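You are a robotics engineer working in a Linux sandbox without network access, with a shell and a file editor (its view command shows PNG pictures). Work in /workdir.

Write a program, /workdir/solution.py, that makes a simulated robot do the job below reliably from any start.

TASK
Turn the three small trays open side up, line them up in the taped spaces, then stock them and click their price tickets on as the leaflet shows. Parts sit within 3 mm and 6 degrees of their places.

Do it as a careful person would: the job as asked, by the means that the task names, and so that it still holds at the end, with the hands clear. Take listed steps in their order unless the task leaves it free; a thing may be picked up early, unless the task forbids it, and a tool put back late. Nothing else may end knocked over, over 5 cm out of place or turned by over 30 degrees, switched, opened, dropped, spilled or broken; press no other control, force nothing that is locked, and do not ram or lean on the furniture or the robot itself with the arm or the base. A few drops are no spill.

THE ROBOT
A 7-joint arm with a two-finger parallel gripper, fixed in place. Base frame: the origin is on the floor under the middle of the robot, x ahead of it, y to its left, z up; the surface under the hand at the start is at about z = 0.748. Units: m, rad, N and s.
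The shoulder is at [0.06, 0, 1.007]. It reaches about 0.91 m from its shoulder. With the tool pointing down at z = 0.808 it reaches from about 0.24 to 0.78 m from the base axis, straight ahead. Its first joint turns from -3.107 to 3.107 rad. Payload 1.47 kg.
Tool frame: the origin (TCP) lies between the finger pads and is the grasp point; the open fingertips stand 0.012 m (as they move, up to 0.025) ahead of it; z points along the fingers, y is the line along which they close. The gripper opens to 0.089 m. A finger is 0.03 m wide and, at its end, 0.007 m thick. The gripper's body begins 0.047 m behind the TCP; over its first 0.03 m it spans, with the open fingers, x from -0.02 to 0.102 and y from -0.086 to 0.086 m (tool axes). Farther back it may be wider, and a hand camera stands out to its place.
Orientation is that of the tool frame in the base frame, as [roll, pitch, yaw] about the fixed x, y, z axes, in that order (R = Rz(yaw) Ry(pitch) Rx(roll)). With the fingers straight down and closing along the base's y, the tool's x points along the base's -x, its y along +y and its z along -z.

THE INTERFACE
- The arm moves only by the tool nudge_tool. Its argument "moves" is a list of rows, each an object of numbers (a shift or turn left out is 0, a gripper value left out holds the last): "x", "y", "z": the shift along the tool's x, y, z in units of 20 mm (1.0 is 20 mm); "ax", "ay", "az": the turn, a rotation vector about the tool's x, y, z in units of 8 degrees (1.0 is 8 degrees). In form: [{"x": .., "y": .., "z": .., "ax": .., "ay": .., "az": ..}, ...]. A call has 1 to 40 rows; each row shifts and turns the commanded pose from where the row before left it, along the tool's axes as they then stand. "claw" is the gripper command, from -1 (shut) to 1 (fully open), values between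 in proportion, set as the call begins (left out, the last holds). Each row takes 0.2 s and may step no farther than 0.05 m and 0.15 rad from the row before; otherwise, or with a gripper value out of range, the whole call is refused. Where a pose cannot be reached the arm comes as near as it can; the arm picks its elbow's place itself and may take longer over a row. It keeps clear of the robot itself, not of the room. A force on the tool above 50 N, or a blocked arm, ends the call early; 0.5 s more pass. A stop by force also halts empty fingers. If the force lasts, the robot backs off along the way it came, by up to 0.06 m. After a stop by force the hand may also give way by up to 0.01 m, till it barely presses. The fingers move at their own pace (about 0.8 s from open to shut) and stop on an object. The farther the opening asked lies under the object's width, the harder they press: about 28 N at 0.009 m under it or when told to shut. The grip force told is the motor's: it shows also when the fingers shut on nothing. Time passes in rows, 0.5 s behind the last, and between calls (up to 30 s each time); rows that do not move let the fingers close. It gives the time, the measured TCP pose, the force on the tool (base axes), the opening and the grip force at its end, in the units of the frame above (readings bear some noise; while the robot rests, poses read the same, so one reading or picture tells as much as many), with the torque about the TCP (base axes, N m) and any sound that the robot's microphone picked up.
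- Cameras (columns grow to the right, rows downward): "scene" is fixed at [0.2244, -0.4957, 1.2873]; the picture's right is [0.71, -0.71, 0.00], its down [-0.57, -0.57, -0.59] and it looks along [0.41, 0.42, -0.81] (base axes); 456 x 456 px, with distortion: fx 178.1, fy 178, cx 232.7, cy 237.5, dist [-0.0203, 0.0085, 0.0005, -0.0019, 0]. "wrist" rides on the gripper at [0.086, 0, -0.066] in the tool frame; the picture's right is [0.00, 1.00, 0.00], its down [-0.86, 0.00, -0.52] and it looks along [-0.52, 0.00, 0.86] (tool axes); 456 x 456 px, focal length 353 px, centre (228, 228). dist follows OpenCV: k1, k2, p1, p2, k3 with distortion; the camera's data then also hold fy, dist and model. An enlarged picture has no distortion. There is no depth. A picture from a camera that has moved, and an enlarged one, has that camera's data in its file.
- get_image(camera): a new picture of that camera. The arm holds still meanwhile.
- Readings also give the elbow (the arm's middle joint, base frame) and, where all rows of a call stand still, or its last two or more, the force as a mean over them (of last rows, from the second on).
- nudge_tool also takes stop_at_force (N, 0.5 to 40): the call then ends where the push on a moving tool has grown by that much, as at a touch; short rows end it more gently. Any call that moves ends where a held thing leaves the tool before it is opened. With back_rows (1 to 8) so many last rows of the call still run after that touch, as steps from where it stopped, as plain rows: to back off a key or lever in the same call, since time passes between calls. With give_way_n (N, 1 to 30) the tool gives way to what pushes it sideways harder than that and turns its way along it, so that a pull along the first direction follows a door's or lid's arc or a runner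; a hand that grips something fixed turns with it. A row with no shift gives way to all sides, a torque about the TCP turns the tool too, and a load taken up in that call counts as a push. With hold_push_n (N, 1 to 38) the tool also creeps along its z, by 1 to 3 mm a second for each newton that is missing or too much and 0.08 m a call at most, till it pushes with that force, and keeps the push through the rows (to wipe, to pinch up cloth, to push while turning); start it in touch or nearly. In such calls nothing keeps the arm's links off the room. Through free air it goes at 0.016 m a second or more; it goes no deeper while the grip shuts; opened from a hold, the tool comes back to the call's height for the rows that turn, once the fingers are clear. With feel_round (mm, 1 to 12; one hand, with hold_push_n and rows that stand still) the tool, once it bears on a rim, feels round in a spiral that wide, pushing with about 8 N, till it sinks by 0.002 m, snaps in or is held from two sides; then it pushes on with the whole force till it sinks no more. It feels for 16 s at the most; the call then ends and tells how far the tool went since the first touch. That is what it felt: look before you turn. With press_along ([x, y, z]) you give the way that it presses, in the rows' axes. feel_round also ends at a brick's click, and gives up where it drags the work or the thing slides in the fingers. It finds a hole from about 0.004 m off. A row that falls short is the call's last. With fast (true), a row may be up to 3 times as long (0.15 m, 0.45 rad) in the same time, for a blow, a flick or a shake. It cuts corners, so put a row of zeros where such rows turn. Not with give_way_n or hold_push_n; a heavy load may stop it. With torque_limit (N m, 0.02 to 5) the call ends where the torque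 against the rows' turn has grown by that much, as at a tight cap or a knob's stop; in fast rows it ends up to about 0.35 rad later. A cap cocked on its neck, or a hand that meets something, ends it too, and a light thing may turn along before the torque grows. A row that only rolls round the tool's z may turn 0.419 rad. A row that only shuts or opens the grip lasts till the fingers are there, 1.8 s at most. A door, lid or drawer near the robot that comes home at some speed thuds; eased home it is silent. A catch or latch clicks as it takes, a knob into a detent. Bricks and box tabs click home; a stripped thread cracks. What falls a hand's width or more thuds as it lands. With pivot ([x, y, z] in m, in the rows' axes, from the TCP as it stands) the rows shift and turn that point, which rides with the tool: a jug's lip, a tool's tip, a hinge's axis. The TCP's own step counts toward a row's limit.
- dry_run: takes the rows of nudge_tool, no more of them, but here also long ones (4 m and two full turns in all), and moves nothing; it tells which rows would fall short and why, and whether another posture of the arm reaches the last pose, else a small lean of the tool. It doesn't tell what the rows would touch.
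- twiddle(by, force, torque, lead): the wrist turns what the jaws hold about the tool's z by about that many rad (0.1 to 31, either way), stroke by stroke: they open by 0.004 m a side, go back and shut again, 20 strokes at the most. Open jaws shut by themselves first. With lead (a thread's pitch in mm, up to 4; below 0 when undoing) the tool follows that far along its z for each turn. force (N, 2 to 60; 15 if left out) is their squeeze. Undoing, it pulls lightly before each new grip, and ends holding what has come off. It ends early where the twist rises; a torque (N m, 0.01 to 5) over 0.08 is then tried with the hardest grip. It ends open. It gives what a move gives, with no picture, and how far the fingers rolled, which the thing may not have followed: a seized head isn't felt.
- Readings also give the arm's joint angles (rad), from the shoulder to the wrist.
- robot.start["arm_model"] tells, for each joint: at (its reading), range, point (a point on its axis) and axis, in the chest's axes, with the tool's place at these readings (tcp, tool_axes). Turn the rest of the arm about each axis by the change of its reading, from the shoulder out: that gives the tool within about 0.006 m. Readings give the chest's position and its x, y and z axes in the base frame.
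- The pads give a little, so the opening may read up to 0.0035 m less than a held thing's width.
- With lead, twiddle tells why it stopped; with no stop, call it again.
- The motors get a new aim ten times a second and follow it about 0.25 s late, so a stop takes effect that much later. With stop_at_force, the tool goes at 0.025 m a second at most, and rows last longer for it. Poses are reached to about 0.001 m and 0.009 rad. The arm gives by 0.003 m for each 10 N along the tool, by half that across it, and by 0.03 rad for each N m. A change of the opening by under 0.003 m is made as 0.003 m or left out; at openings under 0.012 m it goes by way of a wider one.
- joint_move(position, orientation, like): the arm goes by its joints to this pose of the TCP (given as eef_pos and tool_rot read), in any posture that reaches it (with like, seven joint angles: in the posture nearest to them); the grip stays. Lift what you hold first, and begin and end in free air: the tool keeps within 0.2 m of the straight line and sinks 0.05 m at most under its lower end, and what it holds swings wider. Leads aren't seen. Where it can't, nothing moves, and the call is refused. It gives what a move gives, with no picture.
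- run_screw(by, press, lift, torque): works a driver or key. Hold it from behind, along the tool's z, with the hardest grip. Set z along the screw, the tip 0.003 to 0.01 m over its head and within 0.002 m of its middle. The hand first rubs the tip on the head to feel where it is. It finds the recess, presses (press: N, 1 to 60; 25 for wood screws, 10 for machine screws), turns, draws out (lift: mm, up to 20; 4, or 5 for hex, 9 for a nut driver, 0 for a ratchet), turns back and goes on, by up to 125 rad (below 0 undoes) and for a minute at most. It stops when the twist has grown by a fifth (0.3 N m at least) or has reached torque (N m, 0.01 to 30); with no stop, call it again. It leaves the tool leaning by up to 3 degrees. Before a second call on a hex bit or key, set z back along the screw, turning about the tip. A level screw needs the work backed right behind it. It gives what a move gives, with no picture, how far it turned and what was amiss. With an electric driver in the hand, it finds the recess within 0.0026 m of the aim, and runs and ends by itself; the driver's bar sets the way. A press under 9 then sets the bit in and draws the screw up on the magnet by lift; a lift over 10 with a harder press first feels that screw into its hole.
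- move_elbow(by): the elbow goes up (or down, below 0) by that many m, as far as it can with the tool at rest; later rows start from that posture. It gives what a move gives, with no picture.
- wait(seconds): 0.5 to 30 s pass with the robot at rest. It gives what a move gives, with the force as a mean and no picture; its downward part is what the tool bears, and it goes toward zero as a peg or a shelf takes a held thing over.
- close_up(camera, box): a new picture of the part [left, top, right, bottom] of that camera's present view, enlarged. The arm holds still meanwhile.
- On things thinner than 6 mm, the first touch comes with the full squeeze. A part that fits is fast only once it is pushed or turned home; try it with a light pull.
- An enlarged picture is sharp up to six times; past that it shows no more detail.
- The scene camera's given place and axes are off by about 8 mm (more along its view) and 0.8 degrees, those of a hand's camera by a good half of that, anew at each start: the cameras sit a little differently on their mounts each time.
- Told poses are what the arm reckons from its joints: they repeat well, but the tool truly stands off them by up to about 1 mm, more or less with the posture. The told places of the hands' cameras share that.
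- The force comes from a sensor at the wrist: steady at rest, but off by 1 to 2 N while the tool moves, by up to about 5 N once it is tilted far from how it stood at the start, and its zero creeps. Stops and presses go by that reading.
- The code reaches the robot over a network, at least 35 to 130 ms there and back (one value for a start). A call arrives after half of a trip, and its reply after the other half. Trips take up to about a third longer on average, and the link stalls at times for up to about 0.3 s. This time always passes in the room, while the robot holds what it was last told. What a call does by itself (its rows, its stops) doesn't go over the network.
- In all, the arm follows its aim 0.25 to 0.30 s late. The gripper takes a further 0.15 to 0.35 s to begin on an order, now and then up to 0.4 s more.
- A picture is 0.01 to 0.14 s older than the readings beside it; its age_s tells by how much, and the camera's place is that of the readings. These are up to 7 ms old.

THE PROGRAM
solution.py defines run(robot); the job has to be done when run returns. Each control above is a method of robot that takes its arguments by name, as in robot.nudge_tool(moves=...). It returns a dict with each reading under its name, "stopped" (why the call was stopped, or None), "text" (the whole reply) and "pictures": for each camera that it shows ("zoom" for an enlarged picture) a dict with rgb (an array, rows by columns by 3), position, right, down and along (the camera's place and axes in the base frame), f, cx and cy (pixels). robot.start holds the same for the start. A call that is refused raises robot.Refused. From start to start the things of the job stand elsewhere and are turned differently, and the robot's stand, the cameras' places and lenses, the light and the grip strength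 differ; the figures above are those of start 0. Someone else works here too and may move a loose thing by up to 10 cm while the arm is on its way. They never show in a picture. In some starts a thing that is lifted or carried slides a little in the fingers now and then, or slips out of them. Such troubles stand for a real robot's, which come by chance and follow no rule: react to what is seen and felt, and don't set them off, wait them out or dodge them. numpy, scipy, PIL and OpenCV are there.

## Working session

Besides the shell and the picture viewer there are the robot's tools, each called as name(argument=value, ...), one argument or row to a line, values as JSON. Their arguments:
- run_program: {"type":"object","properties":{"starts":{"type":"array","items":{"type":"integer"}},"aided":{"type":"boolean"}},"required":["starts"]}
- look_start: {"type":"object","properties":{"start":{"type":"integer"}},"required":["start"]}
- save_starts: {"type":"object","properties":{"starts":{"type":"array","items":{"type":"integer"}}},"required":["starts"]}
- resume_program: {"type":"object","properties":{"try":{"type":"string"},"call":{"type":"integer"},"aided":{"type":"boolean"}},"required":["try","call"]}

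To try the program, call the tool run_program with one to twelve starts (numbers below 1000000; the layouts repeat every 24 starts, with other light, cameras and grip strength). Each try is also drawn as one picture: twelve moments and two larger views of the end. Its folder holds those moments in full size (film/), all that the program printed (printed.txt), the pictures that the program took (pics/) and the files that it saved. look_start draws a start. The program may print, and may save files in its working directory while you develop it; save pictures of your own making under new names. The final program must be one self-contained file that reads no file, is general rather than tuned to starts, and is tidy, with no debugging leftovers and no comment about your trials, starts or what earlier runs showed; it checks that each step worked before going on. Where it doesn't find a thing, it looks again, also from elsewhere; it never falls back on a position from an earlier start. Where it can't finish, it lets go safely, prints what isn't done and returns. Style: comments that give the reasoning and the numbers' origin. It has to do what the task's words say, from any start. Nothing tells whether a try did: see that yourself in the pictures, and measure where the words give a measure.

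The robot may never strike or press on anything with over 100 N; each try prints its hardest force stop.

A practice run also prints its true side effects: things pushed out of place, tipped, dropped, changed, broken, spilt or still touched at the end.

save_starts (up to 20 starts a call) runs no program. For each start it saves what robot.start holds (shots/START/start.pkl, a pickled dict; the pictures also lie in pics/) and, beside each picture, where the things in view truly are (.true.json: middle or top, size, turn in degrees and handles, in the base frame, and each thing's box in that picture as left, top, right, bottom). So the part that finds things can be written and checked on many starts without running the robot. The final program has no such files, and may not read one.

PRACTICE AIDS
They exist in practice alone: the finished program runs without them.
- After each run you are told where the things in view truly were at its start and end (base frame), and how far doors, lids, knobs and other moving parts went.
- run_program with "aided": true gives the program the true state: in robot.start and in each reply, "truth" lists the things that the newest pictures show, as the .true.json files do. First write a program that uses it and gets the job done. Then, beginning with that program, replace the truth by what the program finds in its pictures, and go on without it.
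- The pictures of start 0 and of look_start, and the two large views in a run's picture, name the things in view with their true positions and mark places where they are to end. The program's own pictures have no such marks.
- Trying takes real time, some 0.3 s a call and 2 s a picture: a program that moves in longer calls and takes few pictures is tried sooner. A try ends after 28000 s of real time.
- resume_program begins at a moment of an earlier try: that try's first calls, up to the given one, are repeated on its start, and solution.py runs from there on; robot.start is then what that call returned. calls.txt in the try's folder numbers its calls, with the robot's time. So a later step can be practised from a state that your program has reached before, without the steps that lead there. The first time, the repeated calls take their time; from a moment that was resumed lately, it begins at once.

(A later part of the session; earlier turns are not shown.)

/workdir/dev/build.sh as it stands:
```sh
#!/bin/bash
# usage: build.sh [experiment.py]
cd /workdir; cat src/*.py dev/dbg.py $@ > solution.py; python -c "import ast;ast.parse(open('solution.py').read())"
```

```bash
cd /workdir && cat src/f_trays.py src/g_cartons.py
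```

```text
# ----------------------------------------------------------------------------------- the trays

# An upturned tray stands on its handles, so its long rims are 14 mm off the plate. One finger goes
# under the far rim and levers it up while the studs hold the near rim; the other finger then shuts
# on the wall, and the hand swings the tray over.
STAGE_X = STUD_X + 0.094            # the tray's middle for that: its rim 9 mm from the studs
RIM_DEPTH = 0.022                   # how far the fingers reach over the rim
# The tray's angle, the hand's pitch (degrees), and how far the finger has been pushed in.
LEVER = ((5, 50, 0.002), (10, 48, 0.004), (15, 46, 0.008), (22, 43, 0.016), (30, 39, 0.022),
         (40, 34, 0.025), (50, 30, 0.025))
# The hand then shuts in steps: its opening, and how much nearer the rim comes as the tray rears up.
SHUT = ((0.062, 0.010), (0.036, 0.020))
WALL = 0.004                        # the opening that is shut on the wall, rim and all
# As steep as leaves the upper finger 4 mm over the tray: the hand then clears the cartons behind.
HOOK_PITCH, HOOK_HEIGHT = 51, 0.0078


def see_tray(scene, colour):
    """Looks at the tray of that space from above. If it doesn't show well there, it is sought
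    from three sides, and then looked at where it is."""
    tray = scene.all("tray", colour)[0]
    for distance in (0.38, 0.46):
        views = [scene.view(tray.place + 0.01 * X, 0.33)]
        found = refine(tray, views, reaches=(0.003, 0.0015, 0.001))
        if found.quality < 0.85:
            found = find_tray(views, tray.place, 0.1)
        if not found or found.quality < 0.8:
            views += [scene.view(tray.place, distance, leaned(Z, side * DEG, 15 * DEG)) for side in (90, 200, 340)]
            found = find_tray(views, tray.place, 0.12)
        if found:
            moved = apart(found.frame, tray.frame)
            tray = scene.renew(tray, replace(found, colour=colour, frame=facing(found.frame, scene.plate)))
            LOG('seen', colour, tray.state, (inverse(scene.space(colour)) @ tray.frame)[:3, 3] * 1e3, wrap(yaw_of(tray.frame) - yaw_of(scene.plate), np.pi) / DEG, tray.quality, len(views), np.arccos(tray.frame[2, 2]) / DEG)
            if moved < 0.04:
                break
    if not found:
        raise Trouble(f"the tray of the {colour} space isn't to be seen")
    scene.notice(views[0])
    return tray


def approach(scene, plans, *but):
    """A plan is a path for the tool, and the hand's opening at each of its poses. Takes the hand
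    to the start of the first plan that is clear, and gives its path. If loose things are in the
    way of all, one of them is set aside."""
    blocked = None
    for path, gaps in plans:
        swept = sum((hand(gap).moved(T) for T, gap in zip(path, gaps)), Solid())
        postures = scene.postures_along(path)
        if postures is not None and swept.spacing(scene.obstacles(*but, *scene.loose())) > 0.001:
            if swept.spacing(scene.obstacles(*but)) > 0.001:
                scene.travel(path[0], postures[0])
                scene.arm.grip(gaps[0])
                return path
            blocked = blocked or swept
    if blocked:
        make_room(scene, blocked, 0.002)
    raise Trouble("something was in the hand's way" if blocked else "the tray can't be reached")


def hanging(scene, tray):
    """The end (1 or -1) of an upturned tray whose handle has dropped off the plate, or 0."""
    return next((end for end in (1, -1)
                 if apply(tray.frame, Y * end * TRAY_RIM[1])[2] < scene.plate[2, 3] - 0.006), 0)


def lift_handle(scene, tray, end):
    """Gets a dropped handle back on the plate. The fingertips press the tray's end against the
    plate's, and take it up by their friction; at the top it slides in."""
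    arm, gap, plans = scene.arm, 0.040, []
    inward = -end * unit(tray.frame[:3, 1] * (1, 1, 0))
    along = np.cross(inward, Z)
    wall = apply(tray.frame, (0, end * 0.1050, TRAY_HEIGHT - 0.024))      # halfway up
    for lean, side in product((0, 10 * DEG, 20 * DEG), (1, -1)):      # leaning, it reaches farther
        upright = tool_pose(wall - inward * FINGER_HALF + Z * fingertip(gap), side * along, -Z)
        start = shifted(about(wall, -along * lean) @ upright, -0.008 * inward)
        plans.append(([shifted(start, 0.08 * Z), start, shifted(start, 0.09 * inward + 0.02 * Z)],
                      [gap] * 3))
    _, start, _ = approach(scene, plans, *scene.all("tray"))
    if arm.slide(start, step=0.005, stop_at_force=5):
        raise Trouble("the fingers met something beside the tray")
    caught = arm.slide(shifted(start, 0.09 * inward), step=0.002, stop_at_force=4)
    DBG(scene, 'against')
    if caught:
        # The wall leans by 14 degrees; going up at 20 keeps the pressure on.
        top = shifted(arm.tool, 0.022 * Z + 0.009 * inward)
        arm.slide(shifted(arm.tool, 0.001 * inward), top, step=0.002, pressing=True)
        DBG(scene, 'up')
        arm.slide(shifted(top, 0.03 * inward), step=0.003, stop_at_force=6)
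        DBG(scene, 'in')
    x, y, _ = tray.place + (arm.tool - start)[:3, 3] - 0.008 * inward
    scene.renew(tray, replace(tray, frame=flat(x, y, scene.plate[2, 3], yaw_of(tray.frame))))
    arm.slide(shifted(arm.tool, 0.07 * Z - 0.01 * inward))


def drag_tray(scene, tray, goal):
    """Presses both open fingertips on an upturned tray and slides it. They hold better on the
    plastic than the tray does on the plate, but creep, so the slide is quick and a little long."""
    way, angle = (goal - tray.frame)[:3, 3], wrap(yaw_of(goal) - yaw_of(tray.frame))
    more = 0.06 * angle + np.clip(angle, -1.5 * DEG, 1.5 * DEG)
    beyond, plans = shifted(goal, 0.03 * way) @ spun(Z * more), []
    for side in (1, -1):
        touch = tool_pose(Z * (TRAY_HEIGHT + fingertip(OPEN)), -side * Y, -Z)
        start, end = tray.frame @ touch, beyond @ touch
        plans.append(([shifted(start, 0.07 * Z), start, end, shifted(end, 0.07 * Z)], [OPEN] * 4))
    _, start, end, _ = approach(scene, plans, *scene.all("tray"))
    scene.renew(tray, replace(tray, frame=goal))
    press_and_slide(scene.arm, start, end, 6)


def at_rim(frame, point, pitch, gap, camera, depth=0.0):
    """The tool pointing back over a tray and down by `pitch` degrees, with the lower pad's face
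    on a point (in the tray's frame) and its tip `depth` past it."""
    z = -np.cos(pitch * DEG) * X - np.sin(pitch * DEG) * Z
    up = np.cross(Y, z)
    return frame @ tool_pose(point + up * gap / 2 - z * (fingertip(gap) - depth), camera * up, z)


def raised_rim(degrees):
    """The far rim of an upturned tray at that angle. The tray first tips over the ends of its
    handles, 22 mm from its middle, and from 14 degrees on over the near rim."""
    half, lean = TRAY_RIM[0], turn(-Y * degrees * DEG)
    if degrees < 14:
        return lean @ (half + 0.022, 0, HANDLE) - 0.022 * X
    return lean @ (2 * half, 0, 0) - (half + 0.0015) * X


def flip_plan(start, goal, aside, camera):
    """The hand's way for turning a tray over, taking its rim at `aside` from the middle."""
    start, goal = start @ pose(aside * Y), goal @ pose(aside * Y)
    tip = np.array([TRAY_RIM[0] + 0.004, 0, HOOK_HEIGHT])
    path = [at_rim(start, tip + by, HOOK_PITCH + steeper, OPEN, camera)
            for by, steeper in ((0.08 * Z, 8), (0, 0), (-0.011 * X, 0))]
    for angle, pitch, push in LEVER:
        rim = raised_rim(angle) - push * X
        path.append(at_rim(start, rim, pitch, OPEN, camera, 0.011))
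    gaps = [OPEN] * len(path) + [gap for gap, _ in SHUT] + [WALL] * 7
    path += [at_rim(start, rim - nearer * X, pitch, gap, camera, 0.011) for gap, nearer in SHUT]
    lifted = shifted(path[-1], 0.032 * Z - 0.005 * start[:3, 0])
    over = shifted(lifted, 0.01 * Z) @ spun(X * camera * 20 * DEG)
    # The tray hangs nearly level when the hand is 8 degrees past upright.
    down = at_rim(goal, np.array([-0.075, 0, 0.047]), 98, WALL, camera, RIM_DEPTH)
    return path + [lifted, *between(over, shifted(down, 0.10 * Z), 5), down], gaps


def flip_tray(scene, tray, goal):
    """Where the rim's middle is too far off, it is taken nearer by, but still opposite the studs."""
    arm = scene.arm
    plans = [flip_plan(tray.frame, goal, aside, camera)
             for aside, camera in product((0, -0.02 * np.sign(tray.place[1])), (1, -1))]
    _, hook, under, *lever, half_shut, shut, lifted, over, _, _, _, above, down = approach(scene, plans, tray)
    arm.slide(shifted(hook, 0.012 * Z), step=0.02)
    if arm.slide(hook, step=0.003, stop_at_force=6) and apart(arm.tool, hook) > 0.003:
        raise Trouble("the finger met something beside the tray")
    arm.slide(under, step=0.003)
    arm.slide(*lever, step=0.006)
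    DBG(scene, 'levered')
    for (gap, _), T in zip(SHUT, (half_shut, shut)):
        arm.slide(T, step=0.005, claw=arm.claw(gap))
    arm.grip(0)
    arm.slide(lifted, step=0.004)
    DBG(scene, 'lifted')
    if not holds(arm, WALL + 0.001):
        raise Trouble("the tray's wall isn't between the fingers")
    arm.slide(over, above, step=0.012)
    DBG(scene, 'above')
    arm.slide(shifted(down, 0.018 * Z), step=0.015)
    arm.slide(shifted(down, -0.004 * Z), step=0.002, stop_at_force=3)
    DBG(scene, 'down')
    arm.grip(0.016)
    scene.renew(tray, replace(tray, state="up", frame=goal))
    arm.slide(arm.aim @ pose(-0.07 * Z), step=0.015)


def shift_tray(scene, tray, goal):
    """Pinches a long wall of an upright tray and slides it. An empty one that stands far off is
    lifted, as the studs or the plate's edge may be in its way."""
    arm, opening, plans = scene.arm, 0.018, []
    empty = not any(scene.tray_at(thing.place) is tray for thing in scene.loose())
    lift = 0.035 * Z * (empty and not near(tray.frame, goal, 0.025, 20))
    for y, half, camera in product((0, 0.03, -0.03), (spun(Z * np.pi), np.eye(4)), (1, -1)):
        wall = at_rim(half, np.array([-0.0778, y, 0.047]), 90 + TRAY_LEAN / DEG, WALL, camera, RIM_DEPTH)
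        start, end = tray.frame @ wall, goal @ wall
        plans.append(([start @ pose(-0.07 * Z), start, shifted(start, lift), shifted(end, lift), end,
                       end @ pose(-0.07 * Z)], [opening] * 6))
    _, start, *way, end, away = approach(scene, plans, tray)
    arm.slide(start @ pose(-0.032 * Z))
    if arm.slide(start, step=0.004, stop_at_force=4):
        raise Trouble("the fingers met something at the tray's wall")
    arm.grip(0)
    DBG(scene, 'pinched')
    if not arm.holding:
        arm.grip(opening)
        raise Trouble("the fingers missed the tray's wall")
    if arm.slide(*way if lift.any() else (), end, step=0.003, stop_at_force=12):
        raise Trouble("the tray is caught on something")
    DBG(scene, 'shifted')
    arm.grip(opening)
    scene.renew(tray, replace(tray, frame=goal))
    arm.slide(away, step=0.015)


def stage(scene, colour):
    """Where an upturned tray is turned over; the outer ones stand 10 mm aside to make room."""
    return scene.space(colour) @ pose((STAGE_X, 0.010 * SPACES[colour], 0))


def stage_tray(scene, colour):
    for degrees in (3, 3, 3, 5, 5, 5):
        tray = see_tray(scene, colour)
        if tray.state == "up" or near(tray.frame, stage(scene, colour), 0.0013 * degrees, degrees):
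            return tray
        if hanging(scene, tray):
            lift_handle(scene, tray, hanging(scene, tray))
        else:
            drag_tray(scene, tray, stage(scene, colour))
    raise Trouble("the tray doesn't slide to where it is to be turned")


def turn_tray(scene, colour):
    for _ in range(3):
        tray = stage_tray(scene, colour)
        if tray.state == "up":
            return
        flip_tray(scene, tray, scene.space(colour))
    raise Trouble("the tray doesn't turn over")


def line_up_tray(scene, colour, allowed=0.0016):
    """The tray has to be within 3 mm, and pictures are true to about half a millimetre."""
    for allowed in (allowed, allowed, 0.0022, 0.0024, 0.0024):
        tray = see_tray(scene, colour)
        if tray.state == "down":
            turn_tray(scene, colour)
        elif near(tray.frame, scene.space(colour), allowed, 1.2):
            return
        else:
            shift_tray(scene, tray, scene.space(colour))
    raise Trouble("the tray doesn't come to its space")


# --------------------------------------------------------------------------------- the cartons

SLOTS = (0, 1, -1)


def carton_grips(carton, tilts=range(-60, 61, 12), alongs=(0, 0.02, -0.02), quarters=0):
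    """Across the carton from above (once it is rolled by so many quarter turns), 20 mm deep, or
    6.5 mm deep, with the thin fingertips alone, where it is tight. The hand may tilt along it."""
    _, width, height = np.array(CARTON[carton.colour])[[0, 2, 1] if quarters % 2 else [0, 1, 2]]
    rolled, grips = turn(X * quarters * np.pi / 2), []
    for tilt, along, deep in product(tilts, alongs, (True, False)):
        z = turn(Y * tilt * DEG) @ -Z
        depth = 0.020 if deep else 0.008 * -z[2] - 0.007 * abs(z[0]) - 0.0015     # the rib stays out
        tip = np.array([along, 0, (height - depth) / 2]) + z * depth / 2 / max(-z[2], 0.5)
        if depth > 0:
            grips += pinch(abs(tilt) / 24 + 100 * abs(along) + 4 * (not deep), width,
                           carton.middle + rolled @ tip, rolled @ Y, rolled @ z)
    return grips


def slot(scene, colour, number):
    """A carton's place in its tray: halfway between where the tray is and where it should be."""
    tray, space = scene.all("tray", colour)[0], scene.space(colour)
    return between(facing(tray.frame, space), space, 3)[1] @ pose((0, number * CARTON_PITCH, TRAY_FLOOR))


def slot_goals(carton, frame, asides=(0,)):
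    """The place, either way round. Set down a little aside, a carton needs a second move."""
    frames = [(2.5 * bool(aside), frame @ flat(0, aside, 0, yaw)) for aside in asides for yaw in (0, np.pi)]
    return [Goal(cost, replace(carton, frame=frame), frame) for cost, frame in frames]


def carton_at(scene, colour, frame):
    """The carton of that colour that is nearer to this place than to the next, or None."""
    return next((carton for carton in scene.all("carton", colour)
                 if near(carton.frame, frame, CARTON_PITCH / 2 - 0.002, 45)), None)


def fetch_carton(scene, colour, frame):
    """Brings the loose carton that is easiest to take. If none can be brought in one move, one is
    first set down where it can be taken from straight above."""
    def loose():
        placed = [carton_at(scene, colour, slot(scene, colour, number)) for number in SLOTS]
        return [carton for carton in scene.all("carton", colour) if carton not in placed]

    def move_of(carton):
        grips = carton_grips(carton)
        return (plan_move(scene, carton, grips, slot_goals(carton, frame, (0, 0.004, -0.004)))
                or plan_move(scene, carton, grips, free_goals(scene, carton, "up")))

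    def effort(carton):
        move = move_of(carton)
        return move.cost + 10 * (scene.tray_at(move.goal.thing.place) is None) if move else 100 + scene.whim()

    if not scene.search(colour, loose, scene.arm.tool[:3, 3]):
        raise Trouble(f"a {colour} carton isn't to be found")
    place = min(loose(), key=effort).place
    scene.look(place, 0.30)
    scene.make_sure([carton for carton in loose() if apart(carton.frame, pose(place)) < 0.04])
    carton = min(loose(), key=lambda carton: apart(carton.frame, pose(place)), default=None)
    if not carton or apart(carton.frame, pose(place)) > 0.04:
        scene.look(place, 0.45)
    elif carton.state == "up":
        move = move_of(carton)
        carry(scene, move) if move else free_up(scene, carton)


def stock_tray(scene, colour, allowed=0.0015):
    """Fills the middle place first, and puts a carton right before the next one stands beside it.
    A carton has to be within 3 mm and 6 degrees; the aim is half of that, at first."""
    for tries in range(16):
        clear_up(scene)
        line_up_tray(scene, colour, allowed + 0.0001)
        tray = scene.all("tray", colour)[0]
        scene.make_sure([thing for thing in scene.loose() if scene.tray_at(thing.place) is tray])
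        if any(thing.state == "askew" for thing in scene.loose()):
            continue
        frames = [slot(scene, colour, number) for number in SLOTS]
        places = [(frame, carton_at(scene, colour, frame)) for frame in frames]
        LOG('stock', colour, [((inverse(frame) @ carton.frame)[:2, 3] * 1e3, round(float(off_by(frame, carton.frame)[1] / DEG), 1), round(carton.quality, 2)) for frame, carton in places if carton])
        wrong = [(frame, carton) for frame, carton in places
                 if not (carton and near(carton.frame, frame, allowed if tries < 8 else 0.0022, 3))]
        if not wrong:
            return
        frame, carton = min(wrong, key=lambda place: place[1] is None)
        filled = Thing("carton", colour, "up", frame).solid
        if any(thing.solid.spacing(filled) < 0.002 for thing in scene.loose(carton)):
            make_room(scene, filled, 0.002, carton)
        elif carton:
            move = plan_move(scene, carton, carton_grips(carton), slot_goals(carton, frame))
            carry(scene, move) if move else free_up(scene, carton)
        else:
            fetch_carton(scene, colour, frame)
    raise Trouble(f"the {colour} cartons don't come to their places")
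```

```bash
cd /workdir && cat src/h_tickets.py src/i_mishaps.py
```

```text
# --------------------------------------------------------------------------------- the tickets

# A lying ticket is taken by its ends and stood up on the bench, then taken by the faces of its
# card and pressed on the studs. Its label is on the +x side of its body.
SKIM = 0.0015       # how near a fingertip's corner comes to the bench
FINGER_HALF = 0.015


def pressing_grips():
    """By the card's faces, with the fingertips on the foot: they can't slip under the push."""
    return pinch(0, CARD, Z * (FOOT_HEIGHT + 0.0008), X, -Z)


def raising_grips():
    """By the ends, from a slant, so that the hand leans the other way once the ticket stands. One
    corner of the fingertips skims the bench before, the other one after."""
    grips = []
    for tilt in (60, 52, 44, 36, 28):
        turned = turn(-Y * (np.pi / 2 + LYING - tilt * DEG))
        z, edge = turned @ -Z, turned @ X * FINGER_HALF
        height = SKIM + edge[2]
        lying_up = LAID[2, :3]
        x = (SKIM - LAID[2, 3] - lying_up @ (edge + height * Z)) / lying_up[0]
        grips += pinch(abs(tilt - 50) / 16, TICKET_LENGTH, np.array([x, 0, height]), Y, z)
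    return grips


def ticket_grips(ticket):
    """Grips for moving a ticket as it is: by its ends, or else across its card or its foot."""
    grips = []
    for tilt in np.arange(-60, 61, 15) * DEG:
        cost, corner = abs(tilt) * 2, FINGER_HALF * abs(np.sin(tilt))
        z, edge = turn(Y * tilt) @ -Z, turn(Y * tilt) @ X
        if ticket.state == "up":
            grips += pinch(cost + 1, TICKET_LENGTH, Z * (SKIM + corner), Y, z)
            for y in (0, 0.02, -0.02):
                tip = np.array([0, y, FOOT_HEIGHT + SKIM + corner])
                grips += pinch(cost + 50 * abs(y), CARD, tip, X, turn(X * tilt) @ -Z)
            continue
        for shift in (0, 0.008, 0.016, 0.024):
            # Unshifted, the fingertips' lower corner goes under the foot.
            tip = np.array([shift - 0.017 - 0.012 * np.sign(tilt) * edge[0], 0, SKIM + corner])
            grips += pinch(cost + 100 * shift, TICKET_LENGTH, apply(inverse(LAID), tip), Y, z @ LAID[:3, :3])
        for y, over in product((0, 0.02, -0.02), (SKIM, 2 * SKIM)):
            tip = np.array([-CARD / 2 - over - corner, y, FOOT_HEIGHT / 2])
            grips += pinch(cost + 1000 * over + 50 * abs(y), FOOT_HEIGHT, tip, Z, turn(Z * tilt) @ X)
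    return grips


def standing_goals(scene, ticket):
    """On a free spot. It may be let go leaning: it falls back on its foot from up to 30 degrees."""
    edge = X * FOOT_WIDTH / 2
    return [Goal(goal.cost + lean / 10, goal.thing, goal.body @ about(edge, Y * lean * DEG))
            for goal in free_goals(scene, ticket, "up") for lean in (0, 7, 14)]


def studs(scene, colour):
    """The frame of a ticket that is clicked on, with its label to the shopper."""
    return scene.space(colour) @ flat(STUD_X, 0, 0, np.pi)


def see_ticket(scene, colour):
    """Finds a ticket and examines it, which tells how it lies or which way it faces."""
    def known():
        return max(scene.all("ticket", colour), key=lambda ticket: ticket.quality, default=None)

    if not scene.search(colour, known, scene.arm.tool[:3, 3]):
        raise Trouble(f"the {colour} ticket isn't to be found")
    place = known().place
    scene.look(place, 0.28)
    ticket = known() and scene.examine(colour, known().place, known())
    if not ticket or ticket.kind != "ticket":
        scene.look(place, 0.45)
        raise Trouble(f"the {colour} ticket isn't where it was")
    scene.things = [thing for thing in scene.things if thing not in scene.all("ticket", colour)] + [ticket]
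    return ticket


def stand_ticket(scene, ticket):
    """Stands a ticket where it can be taken by its faces. If one move can't do that, it is first
    laid where and how the hand can stand it up."""
    can_press, can_raise = (can_take(scene, grips, ticket) for grips in (pressing_grips(), raising_grips()))
    if ticket.state == "up":
        move = plan_move(scene, ticket, ticket_grips(ticket), free_goals(scene, ticket, "up"), can_press)
    else:
        move = (plan_move(scene, ticket, raising_grips(), standing_goals(scene, ticket), can_press)
                or plan_move(scene, ticket, ticket_grips(ticket), free_goals(scene, ticket, "lying"), can_raise))
    carry(scene, move) if move else free_up(scene, ticket)


def push_on(arm, seat, free):
    """Pushes the held ticket down, 4 N harder with each step, until it snaps (at about 22 N). The
    aim yields to side forces, so the studs' chamfers lead it. Gives whether it is on the studs:
    there it sinks to 1.2 mm over its seat, while on top of them it stays at 7 mm."""
    for _ in range(20):
        push, entered = arm.force - free, (arm.tool - seat)[2, 3] < 0.0035
        LOG('press', (arm.tool - seat)[:3, 3] * 1e3, arm.force, arm.heard)
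        if push[2] > (33 if entered else 10):
            break
        last = arm.heard == "snap"
        arm.slide(shifted(arm.aim, push * (1.2e-4, 1.2e-4, 0) - 0.0015 * Z), pressing=True)
        if last:
            break
    return entered


def click(scene, move):
    """Presses the held ticket on its studs, and tries it with a pull of 4 to 8 N (it comes off at
    17 N). Its place in the hand is less sure along the card than across."""
    arm, seat = scene.arm, move.put.path[-1]
    arm.slide(move.put.path[2])
    for along, across in ((0, 0), (2, 0), (-2, 0), (0, 2), (0, -2), (4, 0), (-4, 0)):
        above = shifted(seat @ pose((along / 1000, across / 1000, 0)), (STUD_HEIGHT + 0.003) * Z)
        if arm.slide(above, step=0.005, stop_at_force=6):
            raise Trouble(f"the {move.thing} has slid in the fingers")
        free = arm.force
        arm.slide(shifted(above, -0.005 * Z), step=0.002, stop_at_force=8)
        if push_on(arm, seat, free):
            break
        arm.slide(shifted(arm.tool, 0.004 * Z), pressing=True)
    else:
        raise Trouble(f"the {move.thing} doesn't find its studs")
    seated = arm.tool
    arm.slide(seated, shifted(seated, 0.003 * Z), step=0.005, pressing=True)
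    LOG('pull', (seated - seat)[:3, 3] * 1e3, (arm.tool - seated)[:3, 3] * 1e3, arm.force, arm.heard)
    if (arm.tool - seated)[2, 3] > 0.001:
        raise Trouble(f"the {move.thing} hasn't clicked on")
    arm.slide(seated)
    let_go(scene, move)
    scene.clicked.add(move.thing.colour)


def fit_ticket(scene, colour):
    seat = studs(scene, colour)
    for _ in range(10):
        clear_up(scene)
        ticket = see_ticket(scene, colour)
        if ticket.state == "askew":
            continue
        if (colour in scene.clicked and ticket.state == "up" and near(ticket.frame, seat, 0.003, 3)
                and ticket.frame[:3, 0] @ seat[:3, 0] > 0):
            return
        scene.clicked.discard(colour)
        seated = replace(ticket, state="up", frame=seat)
        if any(thing.solid.spacing(seated.solid) < 0.02 for thing in scene.loose(ticket)):
            make_room(scene, seated.solid, 0.02, ticket)
            continue
        move = ticket.state == "up" and plan_move(scene, ticket, pressing_grips(), [Goal(0, seated, seat)])
        if move:
            carry(scene, move, click)
        else:
            stand_ticket(scene, ticket)
    raise Trouble(f"the {colour} ticket doesn't come on its studs")




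# ------------------------------------------- things that are out of reach, in the way or askew

def any_grips(thing):
    """Grips from all sides, for a thing that lies anyhow."""
    if thing.kind == "carton":
        return [grip for quarters in range(4)
                for grip in carton_grips(thing, range(-90, 91, 15), (0, 0.03, -0.03), quarters)]
    grips = []
    for angle, depth in product(np.arange(0, 360, 20) * DEG, (0.010, 0.003)):
        cost, across, along = 200 * (0.010 - depth), turn(Y * angle) @ Z, turn(X * angle) @ Z
        for height in (0.005, 0.025, 0.042):
            grips += pinch(cost, TICKET_LENGTH, Z * height + depth * across, Y, across)
        for y in (0, 0.025, -0.025):
            for width, height in ((CARD, 0.038), (FOOT_WIDTH, FOOT_HEIGHT / 2)):
                grips += pinch(cost, width, np.array([0, y, height]) + depth * along, X, along)
    return grips


def set_aside(scene, thing, wanted=lambda goal: True):
    """A move that takes a thing to a free spot as it is, or None. One that is askew is let go
    just over the bench, and falls as it will."""
    if thing.state != "askew":
        grips = carton_grips(thing) if thing.kind == "carton" else ticket_grips(thing)
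        move = plan_move(scene, thing, grips, free_goals(scene, thing, thing.state), wanted)
        if move:
            return move
    middle, goals = apply(thing.body, thing.middle), []
    middle[2] = np.vstack(thing.parts())[:, 2].min()
    for over in (0.001, 0.008, 0.016):
        goals += [replace(goal, cost=goal.cost + 200 * over)
                  for goal in free_goals(scene, thing, "askew", shifted(thing.body, over * Z - middle))]
    return plan_move(scene, thing, any_grips(thing), goals, wanted)


def make_room(scene, solid, gap, *but):
    """Sets the nearest loose thing that is within `gap` of a solid down on a free spot."""
    for thing in sorted(scene.loose(*but), key=lambda thing: thing.solid.spacing(solid, gap)):
        if thing.solid.spacing(solid, gap) < gap:
            move = set_aside(scene, thing, lambda goal: goal.thing.solid.spacing(solid, 1) > gap + 0.02)
            if move:
                return carry(scene, move)
    raise Trouble("there is no room for the hand")


def press_and_slide(arm, start, end, force):
    """Presses the fingertips on what is at `start`, and takes it along by their friction."""
    arm.slide(shifted(start, 0.015 * Z))
    if arm.slide(shifted(start, 0.003 * Z), step=0.003, stop_at_force=5):
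        raise Trouble("the fingers met something too early")
    depth, free = 0.0, arm.force[2]
    for _ in range(4):      # the arm gives by 0.3 mm for each newton
        depth += min(0.003, 0.0003 * (1.6 * force - arm.force[2] + free))
        arm.slide(shifted(start, -depth * Z), step=0.003)
        LOG('pressed', depth * 1e3, (arm.tool - start)[:3, 3] * 1e3, arm.force)
        if arm.force[2] - free > force:
            break
    else:
        raise Trouble("the fingers found nothing to press on")
    arm.slide(shifted(end, -depth * Z), step=0.012)
    LOG('dragged', (arm.tool - end)[:3, 3] * 1e3, arm.force)
    arm.slide(shifted(end, 0.07 * Z))


def drag(scene, thing):
    """Slides a thing to where it is nearer or has more room. Gives whether there was a way."""
    arm, gap, others = scene.arm, 0.014, scene.walls + scene.solids(thing)
    if thing.state == "askew":
        return False
    raised = others + scene.plate_body if thing.place[2] < scene.plate[2, 3] - 0.005 else others

    def awkward(solid):
        radius = np.linalg.norm((solid.frames[0, :3, 3] - arm.model.shoulder)[:2])
        return 30 * max(0, abs(radius - 0.5) - 0.2) + 60 * (0.025 - solid.spacing(raised, 0.025))

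    # The fingers press on a carton's top, on a lying ticket's card, or on a standing one's foot.
    if thing.kind == "carton":
        spots = [(x, y, CARTON[thing.colour][2]) for x in (0, 0.03, -0.03) for y in (0, 0.010, -0.010)]
    else:
        spots = [(-CARD / 2, y, z) for y in (0, 0.02, -0.02) for z in (0.028, 0.040)] * (thing.state == "lying")
    trials, outward = [], scene.outward(thing.place)
    for azimuth, length in product(np.arange(0, 360, 30) * DEG, (0.03, 0.05, 0.08)):
        way = length * heading(yaw_of(thing.frame) + azimuth)
        swept = thing.solid.moved([pose(part * way) for part in (0.25, 0.5, 0.75, 1)])
        gain = awkward(thing.solid) - awkward(thing.solid.moved(pose(way))) - 5 * length
        level = all(scene.floor(point + way) == scene.floor(thing.place) for point in np.vstack(thing.parts()))
        if gain > 0.2 and level and swept.spacing(raised) > min(0.004, thing.solid.spacing(raised)):
            for spot, lean in product(spots, (0, 15, 30, 40, 50)):
                # A carton that is pulled across tips, unless the fingers press on its rear side.
                across = np.sin(azimuth) * (thing.kind == "carton")
                cost = lean / 60 + 15 * np.hypot(*spot[:2]) + abs(across) + 60 * across * spot[1] - gain
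                trials.append((cost + scene.whim(), apply(thing.body, spot), way, lean * DEG))
    for _, spot, way, lean in sorted(trials, key=lambda trial: trial[0]):
        z = leaned(-Z, outward, -lean)
        lower = np.cross(heading(outward + np.pi / 2), z) * FINGER_HALF * (lean > 0)    # their lower edge
        start = tool_pose(spot - lower - z * fingertip(gap), -heading(outward + np.pi / 2), z)
        end = shifted(start, way)
        path = [shifted(start, 0.07 * Z), start, shifted(start, way / 2), end, shifted(end, 0.07 * Z)]
        postures = scene.posture_for(path, hand(gap), scene.obstacles(thing), 0.002)
        if postures is not None and hand(gap).moved(start).spacing(thing.solid) > -0.002:
            LOG('DRAG', str(thing), 'way', way * 1e3, 'lean', lean / DEG, 'spot', apply(inverse(thing.body), spot) * 1e3)
            scene.travel(path[0], postures[0])
            arm.grip(gap)
            scene.renew(thing, replace(thing, frame=shifted(thing.frame, way), new=True))
            press_and_slide(arm, start, end, 3)
            scene.look(thing.place + way, 0.35)
            return True
    return False


def free_up(scene, thing):
    """For a thing that can't be moved as wanted: gets it, or else a neighbour, out of the way."""
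    if not drag(scene, thing):
        make_room(scene, thing.solid, 0.04, thing)


def right_up(scene, thing):
    """Takes a thing that is askew to a free spot. A carton is stood up there, or, if the hand
    can't turn it so far, on its end, from where it can be taken by any two sides."""
    move = None
    if thing.kind == "carton":
        grips, length = any_grips(thing), CARTON[thing.colour][0]
        ends = [pose(Z * length / 2, turn(Y * side * np.pi / 2)) @ pose(-thing.middle) for side in (1, -1)]
        can_lay = can_take(scene, carton_grips(thing, (-45, 45), (0.03, -0.03)), thing)
        move = (plan_move(scene, thing, grips, free_goals(scene, thing, "up"))
                or plan_move(scene, thing, grips, [goal for lie in ends for goal in free_goals(scene, thing, "askew", lie)], can_lay))
    move = move or set_aside(scene, thing)
    carry(scene, move) if move else free_up(scene, thing)


def clear_up(scene):
    """Finds what has slipped, and rights all that lies askew, from the top down."""
    lost, scene.taken = scene.taken, None
    if lost:
        scene.search(lost.colour, lambda: lost.kind not in scene.missing(lost.colour), scene.arm.tool[:3, 3])
    for _ in range(6):
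        scene.make_sure([thing for thing in scene.loose() if thing.new])
        askew = [thing for thing in scene.loose() if thing.state == "askew"]
        if not askew:
            return
        right_up(scene, max(askew, key=lambda thing: apply(thing.body, thing.middle)[2]))
    raise Trouble("something stays askew")
```

```bash
cd /workdir && sed "s/>3000/>200/" dev/x24.py > dev/x25.py && dev/build.sh dev/x25.py && python -m pyflakes solution.py 2>&1 | head -20
```

```text
python3.13: No module named pyflakes
```

run_program(
  starts=[18],
)

```text
start 18: the program ran to its end; ended at 222 s after 135 calls; force stops 0; side effects: none; picture: runs/050_start18/film.png
truly, at the start (base frame, m): 
truly, at the end (base frame, m): small basket tray middle [0.495, 0.184, 0.786], turned -90.0 degrees; small basket tray middle [0.494, -0.056, 0.786], turned -90.0 degrees; small basket tray middle [0.495, -0.293, 0.786], turned -90.0 degrees; dish bar pack middle [0.685, 0.116, 0.76], turned -7.0 degrees; dish bar pack middle [0.701, 0.043, 0.76], turned -7.0 degrees; dish bar pack middle [0.709, -0.029, 0.76], turned -1.0 degrees; scrub pad pack middle [0.687, -0.111, 0.767], turned -10.0 degrees; scrub pad pack middle [0.69, -0.19, 0.767], turned -7.0 degrees; scrub pad pack middle [0.698, -0.253, 0.767], turned 0.0 degrees; laundry bar pack middle [0.696, 0.47, 0.763], turned -77.0 degrees; laundry bar pack middle [0.74, 0.285, 0.763], turned -11.0 degrees; laundry bar pack middle [0.712, 0.207, 0.763], turned 6.0 degrees; price ticket middle [0.674, -0.312, 0.747], turned -175.0 degrees; price ticket middle [0.654, -0.42, 0.747], turned 83.0 degrees; price ticket middle [0.82, -0.405, 0.747], turned -83.0 degrees
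time is up
```

```bash
cd /workdir && cat runs/050_start18/log.txt | cut -c1-220; dev/build.sh dev/x24.py
```

```text
[0 t0 cpu0] STEP find the plate
[27 t36 cpu11] STEP look over the bench
[39 t58 cpu14] STEP slide the tray for the green cartons to where it is turned
[41 t62 cpu14] seen green down [-2.5 55.4  0. ] -2.37 1.0 1 0.0
[45 t67 cpu14] pressed 2.88 [ 0.7  1.  -0.2] [-1.5 -0.7  5.4]
[46 t68 cpu14] pressed 4.14 [ 1.1  1.5 -0.3] [-2.  -1.   7.2]
[47 t70 cpu14] dragged [ 2.3  1.9 -0.3] [1.4 1.4 5.9]
[50 t73 cpu14] seen green down [-30.2  10.2   0. ] 1.22 0.98 1 0.0
[50 t73 cpu15] STEP slide the tray for the blue cartons to where it is turned
[53 t78 cpu15] seen blue down [  6.  -35.9   0. ] -9.13 0.95 1 0.0
[57 t83 cpu15] pressed 2.88 [0.8 0.4 0.1] [-0.4  0.6  3.8]
[58 t84 cpu15] pressed 4.65 [ 1.1 -0.   0. ] [-1.4  1.2  6.2]
[59 t86 cpu15] dragged [ 2.4 -1.3 -0.2] [ 1.5 -1.3  5.2]
[62 t88 cpu15] seen blue down [-30.  -12.2   0. ] 1.01 0.92 1 0.0
[62 t88 cpu15] STEP slide the tray for the yellow cartons to where it is turned
[65 t93 cpu15] seen yellow down [-6.3  2.9  0. ] 13.14 1.0 1 0.0
[70 t101 cpu15] pressed 2.88 [ 0.3 -0.7 -0.1] [-1.7  0.4  5.5]
[71 t102 cpu15] pressed 4.11 [ 0.8 -0.7 -0.2] [-2.8  0.5  8.4]
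[72 t103 cpu15] dragged [ 2.5 -0.4 -0.3] [ 0.9 -0.4  6.8]
[76 t108 cpu15] seen yellow down [-28.9   0.1   0. ] 1.02 0.95 1 0.0
[76 t108 cpu15] STEP turn the tray for the yellow cartons
[78 t109 cpu15] seen yellow down [-28.8   0.5   0. ] 1.02 0.95 1 0.0
[85 t126 cpu15] levered tool [446.2 -55.9 920.7] err [-0.1 -0.4  0.1] F [ 0.1  0.7 -0.3] gap 88.9
[89 t133 cpu15] lifted tool [444.9 -56.  935.9] err [-0.2 -0.5 -0. ] F [ 0.4  0.3 -1.1] gap 2.8
[90 t136 cpu15] above tool [421.8 -56.4 905.7] err [-0.3 -0.8  0.5] F [ 0.   0.1 -0.7] gap 2.8
[92 t141 cpu15] down tool [421.9 -56.7 802.8] err [-0.2 -1.1  1.6] F [ 0.7 -0.4  1.1] gap 2.8
[97 t147 cpu16] seen yellow up [-5.  -0.9  0. ] -0.19 0.91 1 0.0
[97 t147 cpu16] STEP turn the tray for the green cartons
[99 t149 cpu16] seen green down [-30.4   9.9   0. ] 1.19 0.98 1 0.0
[104 t162 cpu16] levered tool [444.4 191.5 920.6] err [-0.2 -0.3 -0. ] F [ 0.4  0.1 -0.3] gap 88.6
[108 t169 cpu16] lifted tool [443.1 191.4 936.3] err [-0.3 -0.4  0.4] F [ 0.3  0.3 -1.1] gap 2.8
[109 t172 cpu16] above tool [421.  182.  905.6] err [-1.  -0.4  0.4] F [ 0.1  0.1 -0.9] gap 2.8
[111 t177 cpu16] down tool [421.3 182.5 802.5] err [-0.7  0.1  1.3] F [0.5 0.  0.4] gap 2.8
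[116 t183 cpu16] seen green up [-4.6  1.6  0. ] 0.21 0.94 1 0.0
[116 t183 cpu17] STEP turn the tray for the blue cartons
[119 t188 cpu17] seen blue down [-30.  -12.1   0. ] 1.06 0.92 1 0.0
[125 t203 cpu17] levered tool [ 445.2 -306.   921.1] err [-0.   0.1  0.5] F [ 0.4  0.5 -0.4] gap 88.9
[129 t209 cpu17] lifted tool [ 443.5 -306.3  936.9] err [-0.5 -0.2  1. ] F [ 0.   0.8 -1.4] gap 2.8
[130 t212 cpu17] above tool [ 422.  -294.2  905.8] err [-0.2 -0.6  0.6] F [ 0.3  0.3 -0.9] gap 2.8
[132 t217 cpu17] down tool [ 421.1 -293.9  802.1] err [-1.1 -0.3  0.9] F [ 0.3  0.4 -0.3] gap 2.8
[135 t222 cpu17] PRINT time is up
```

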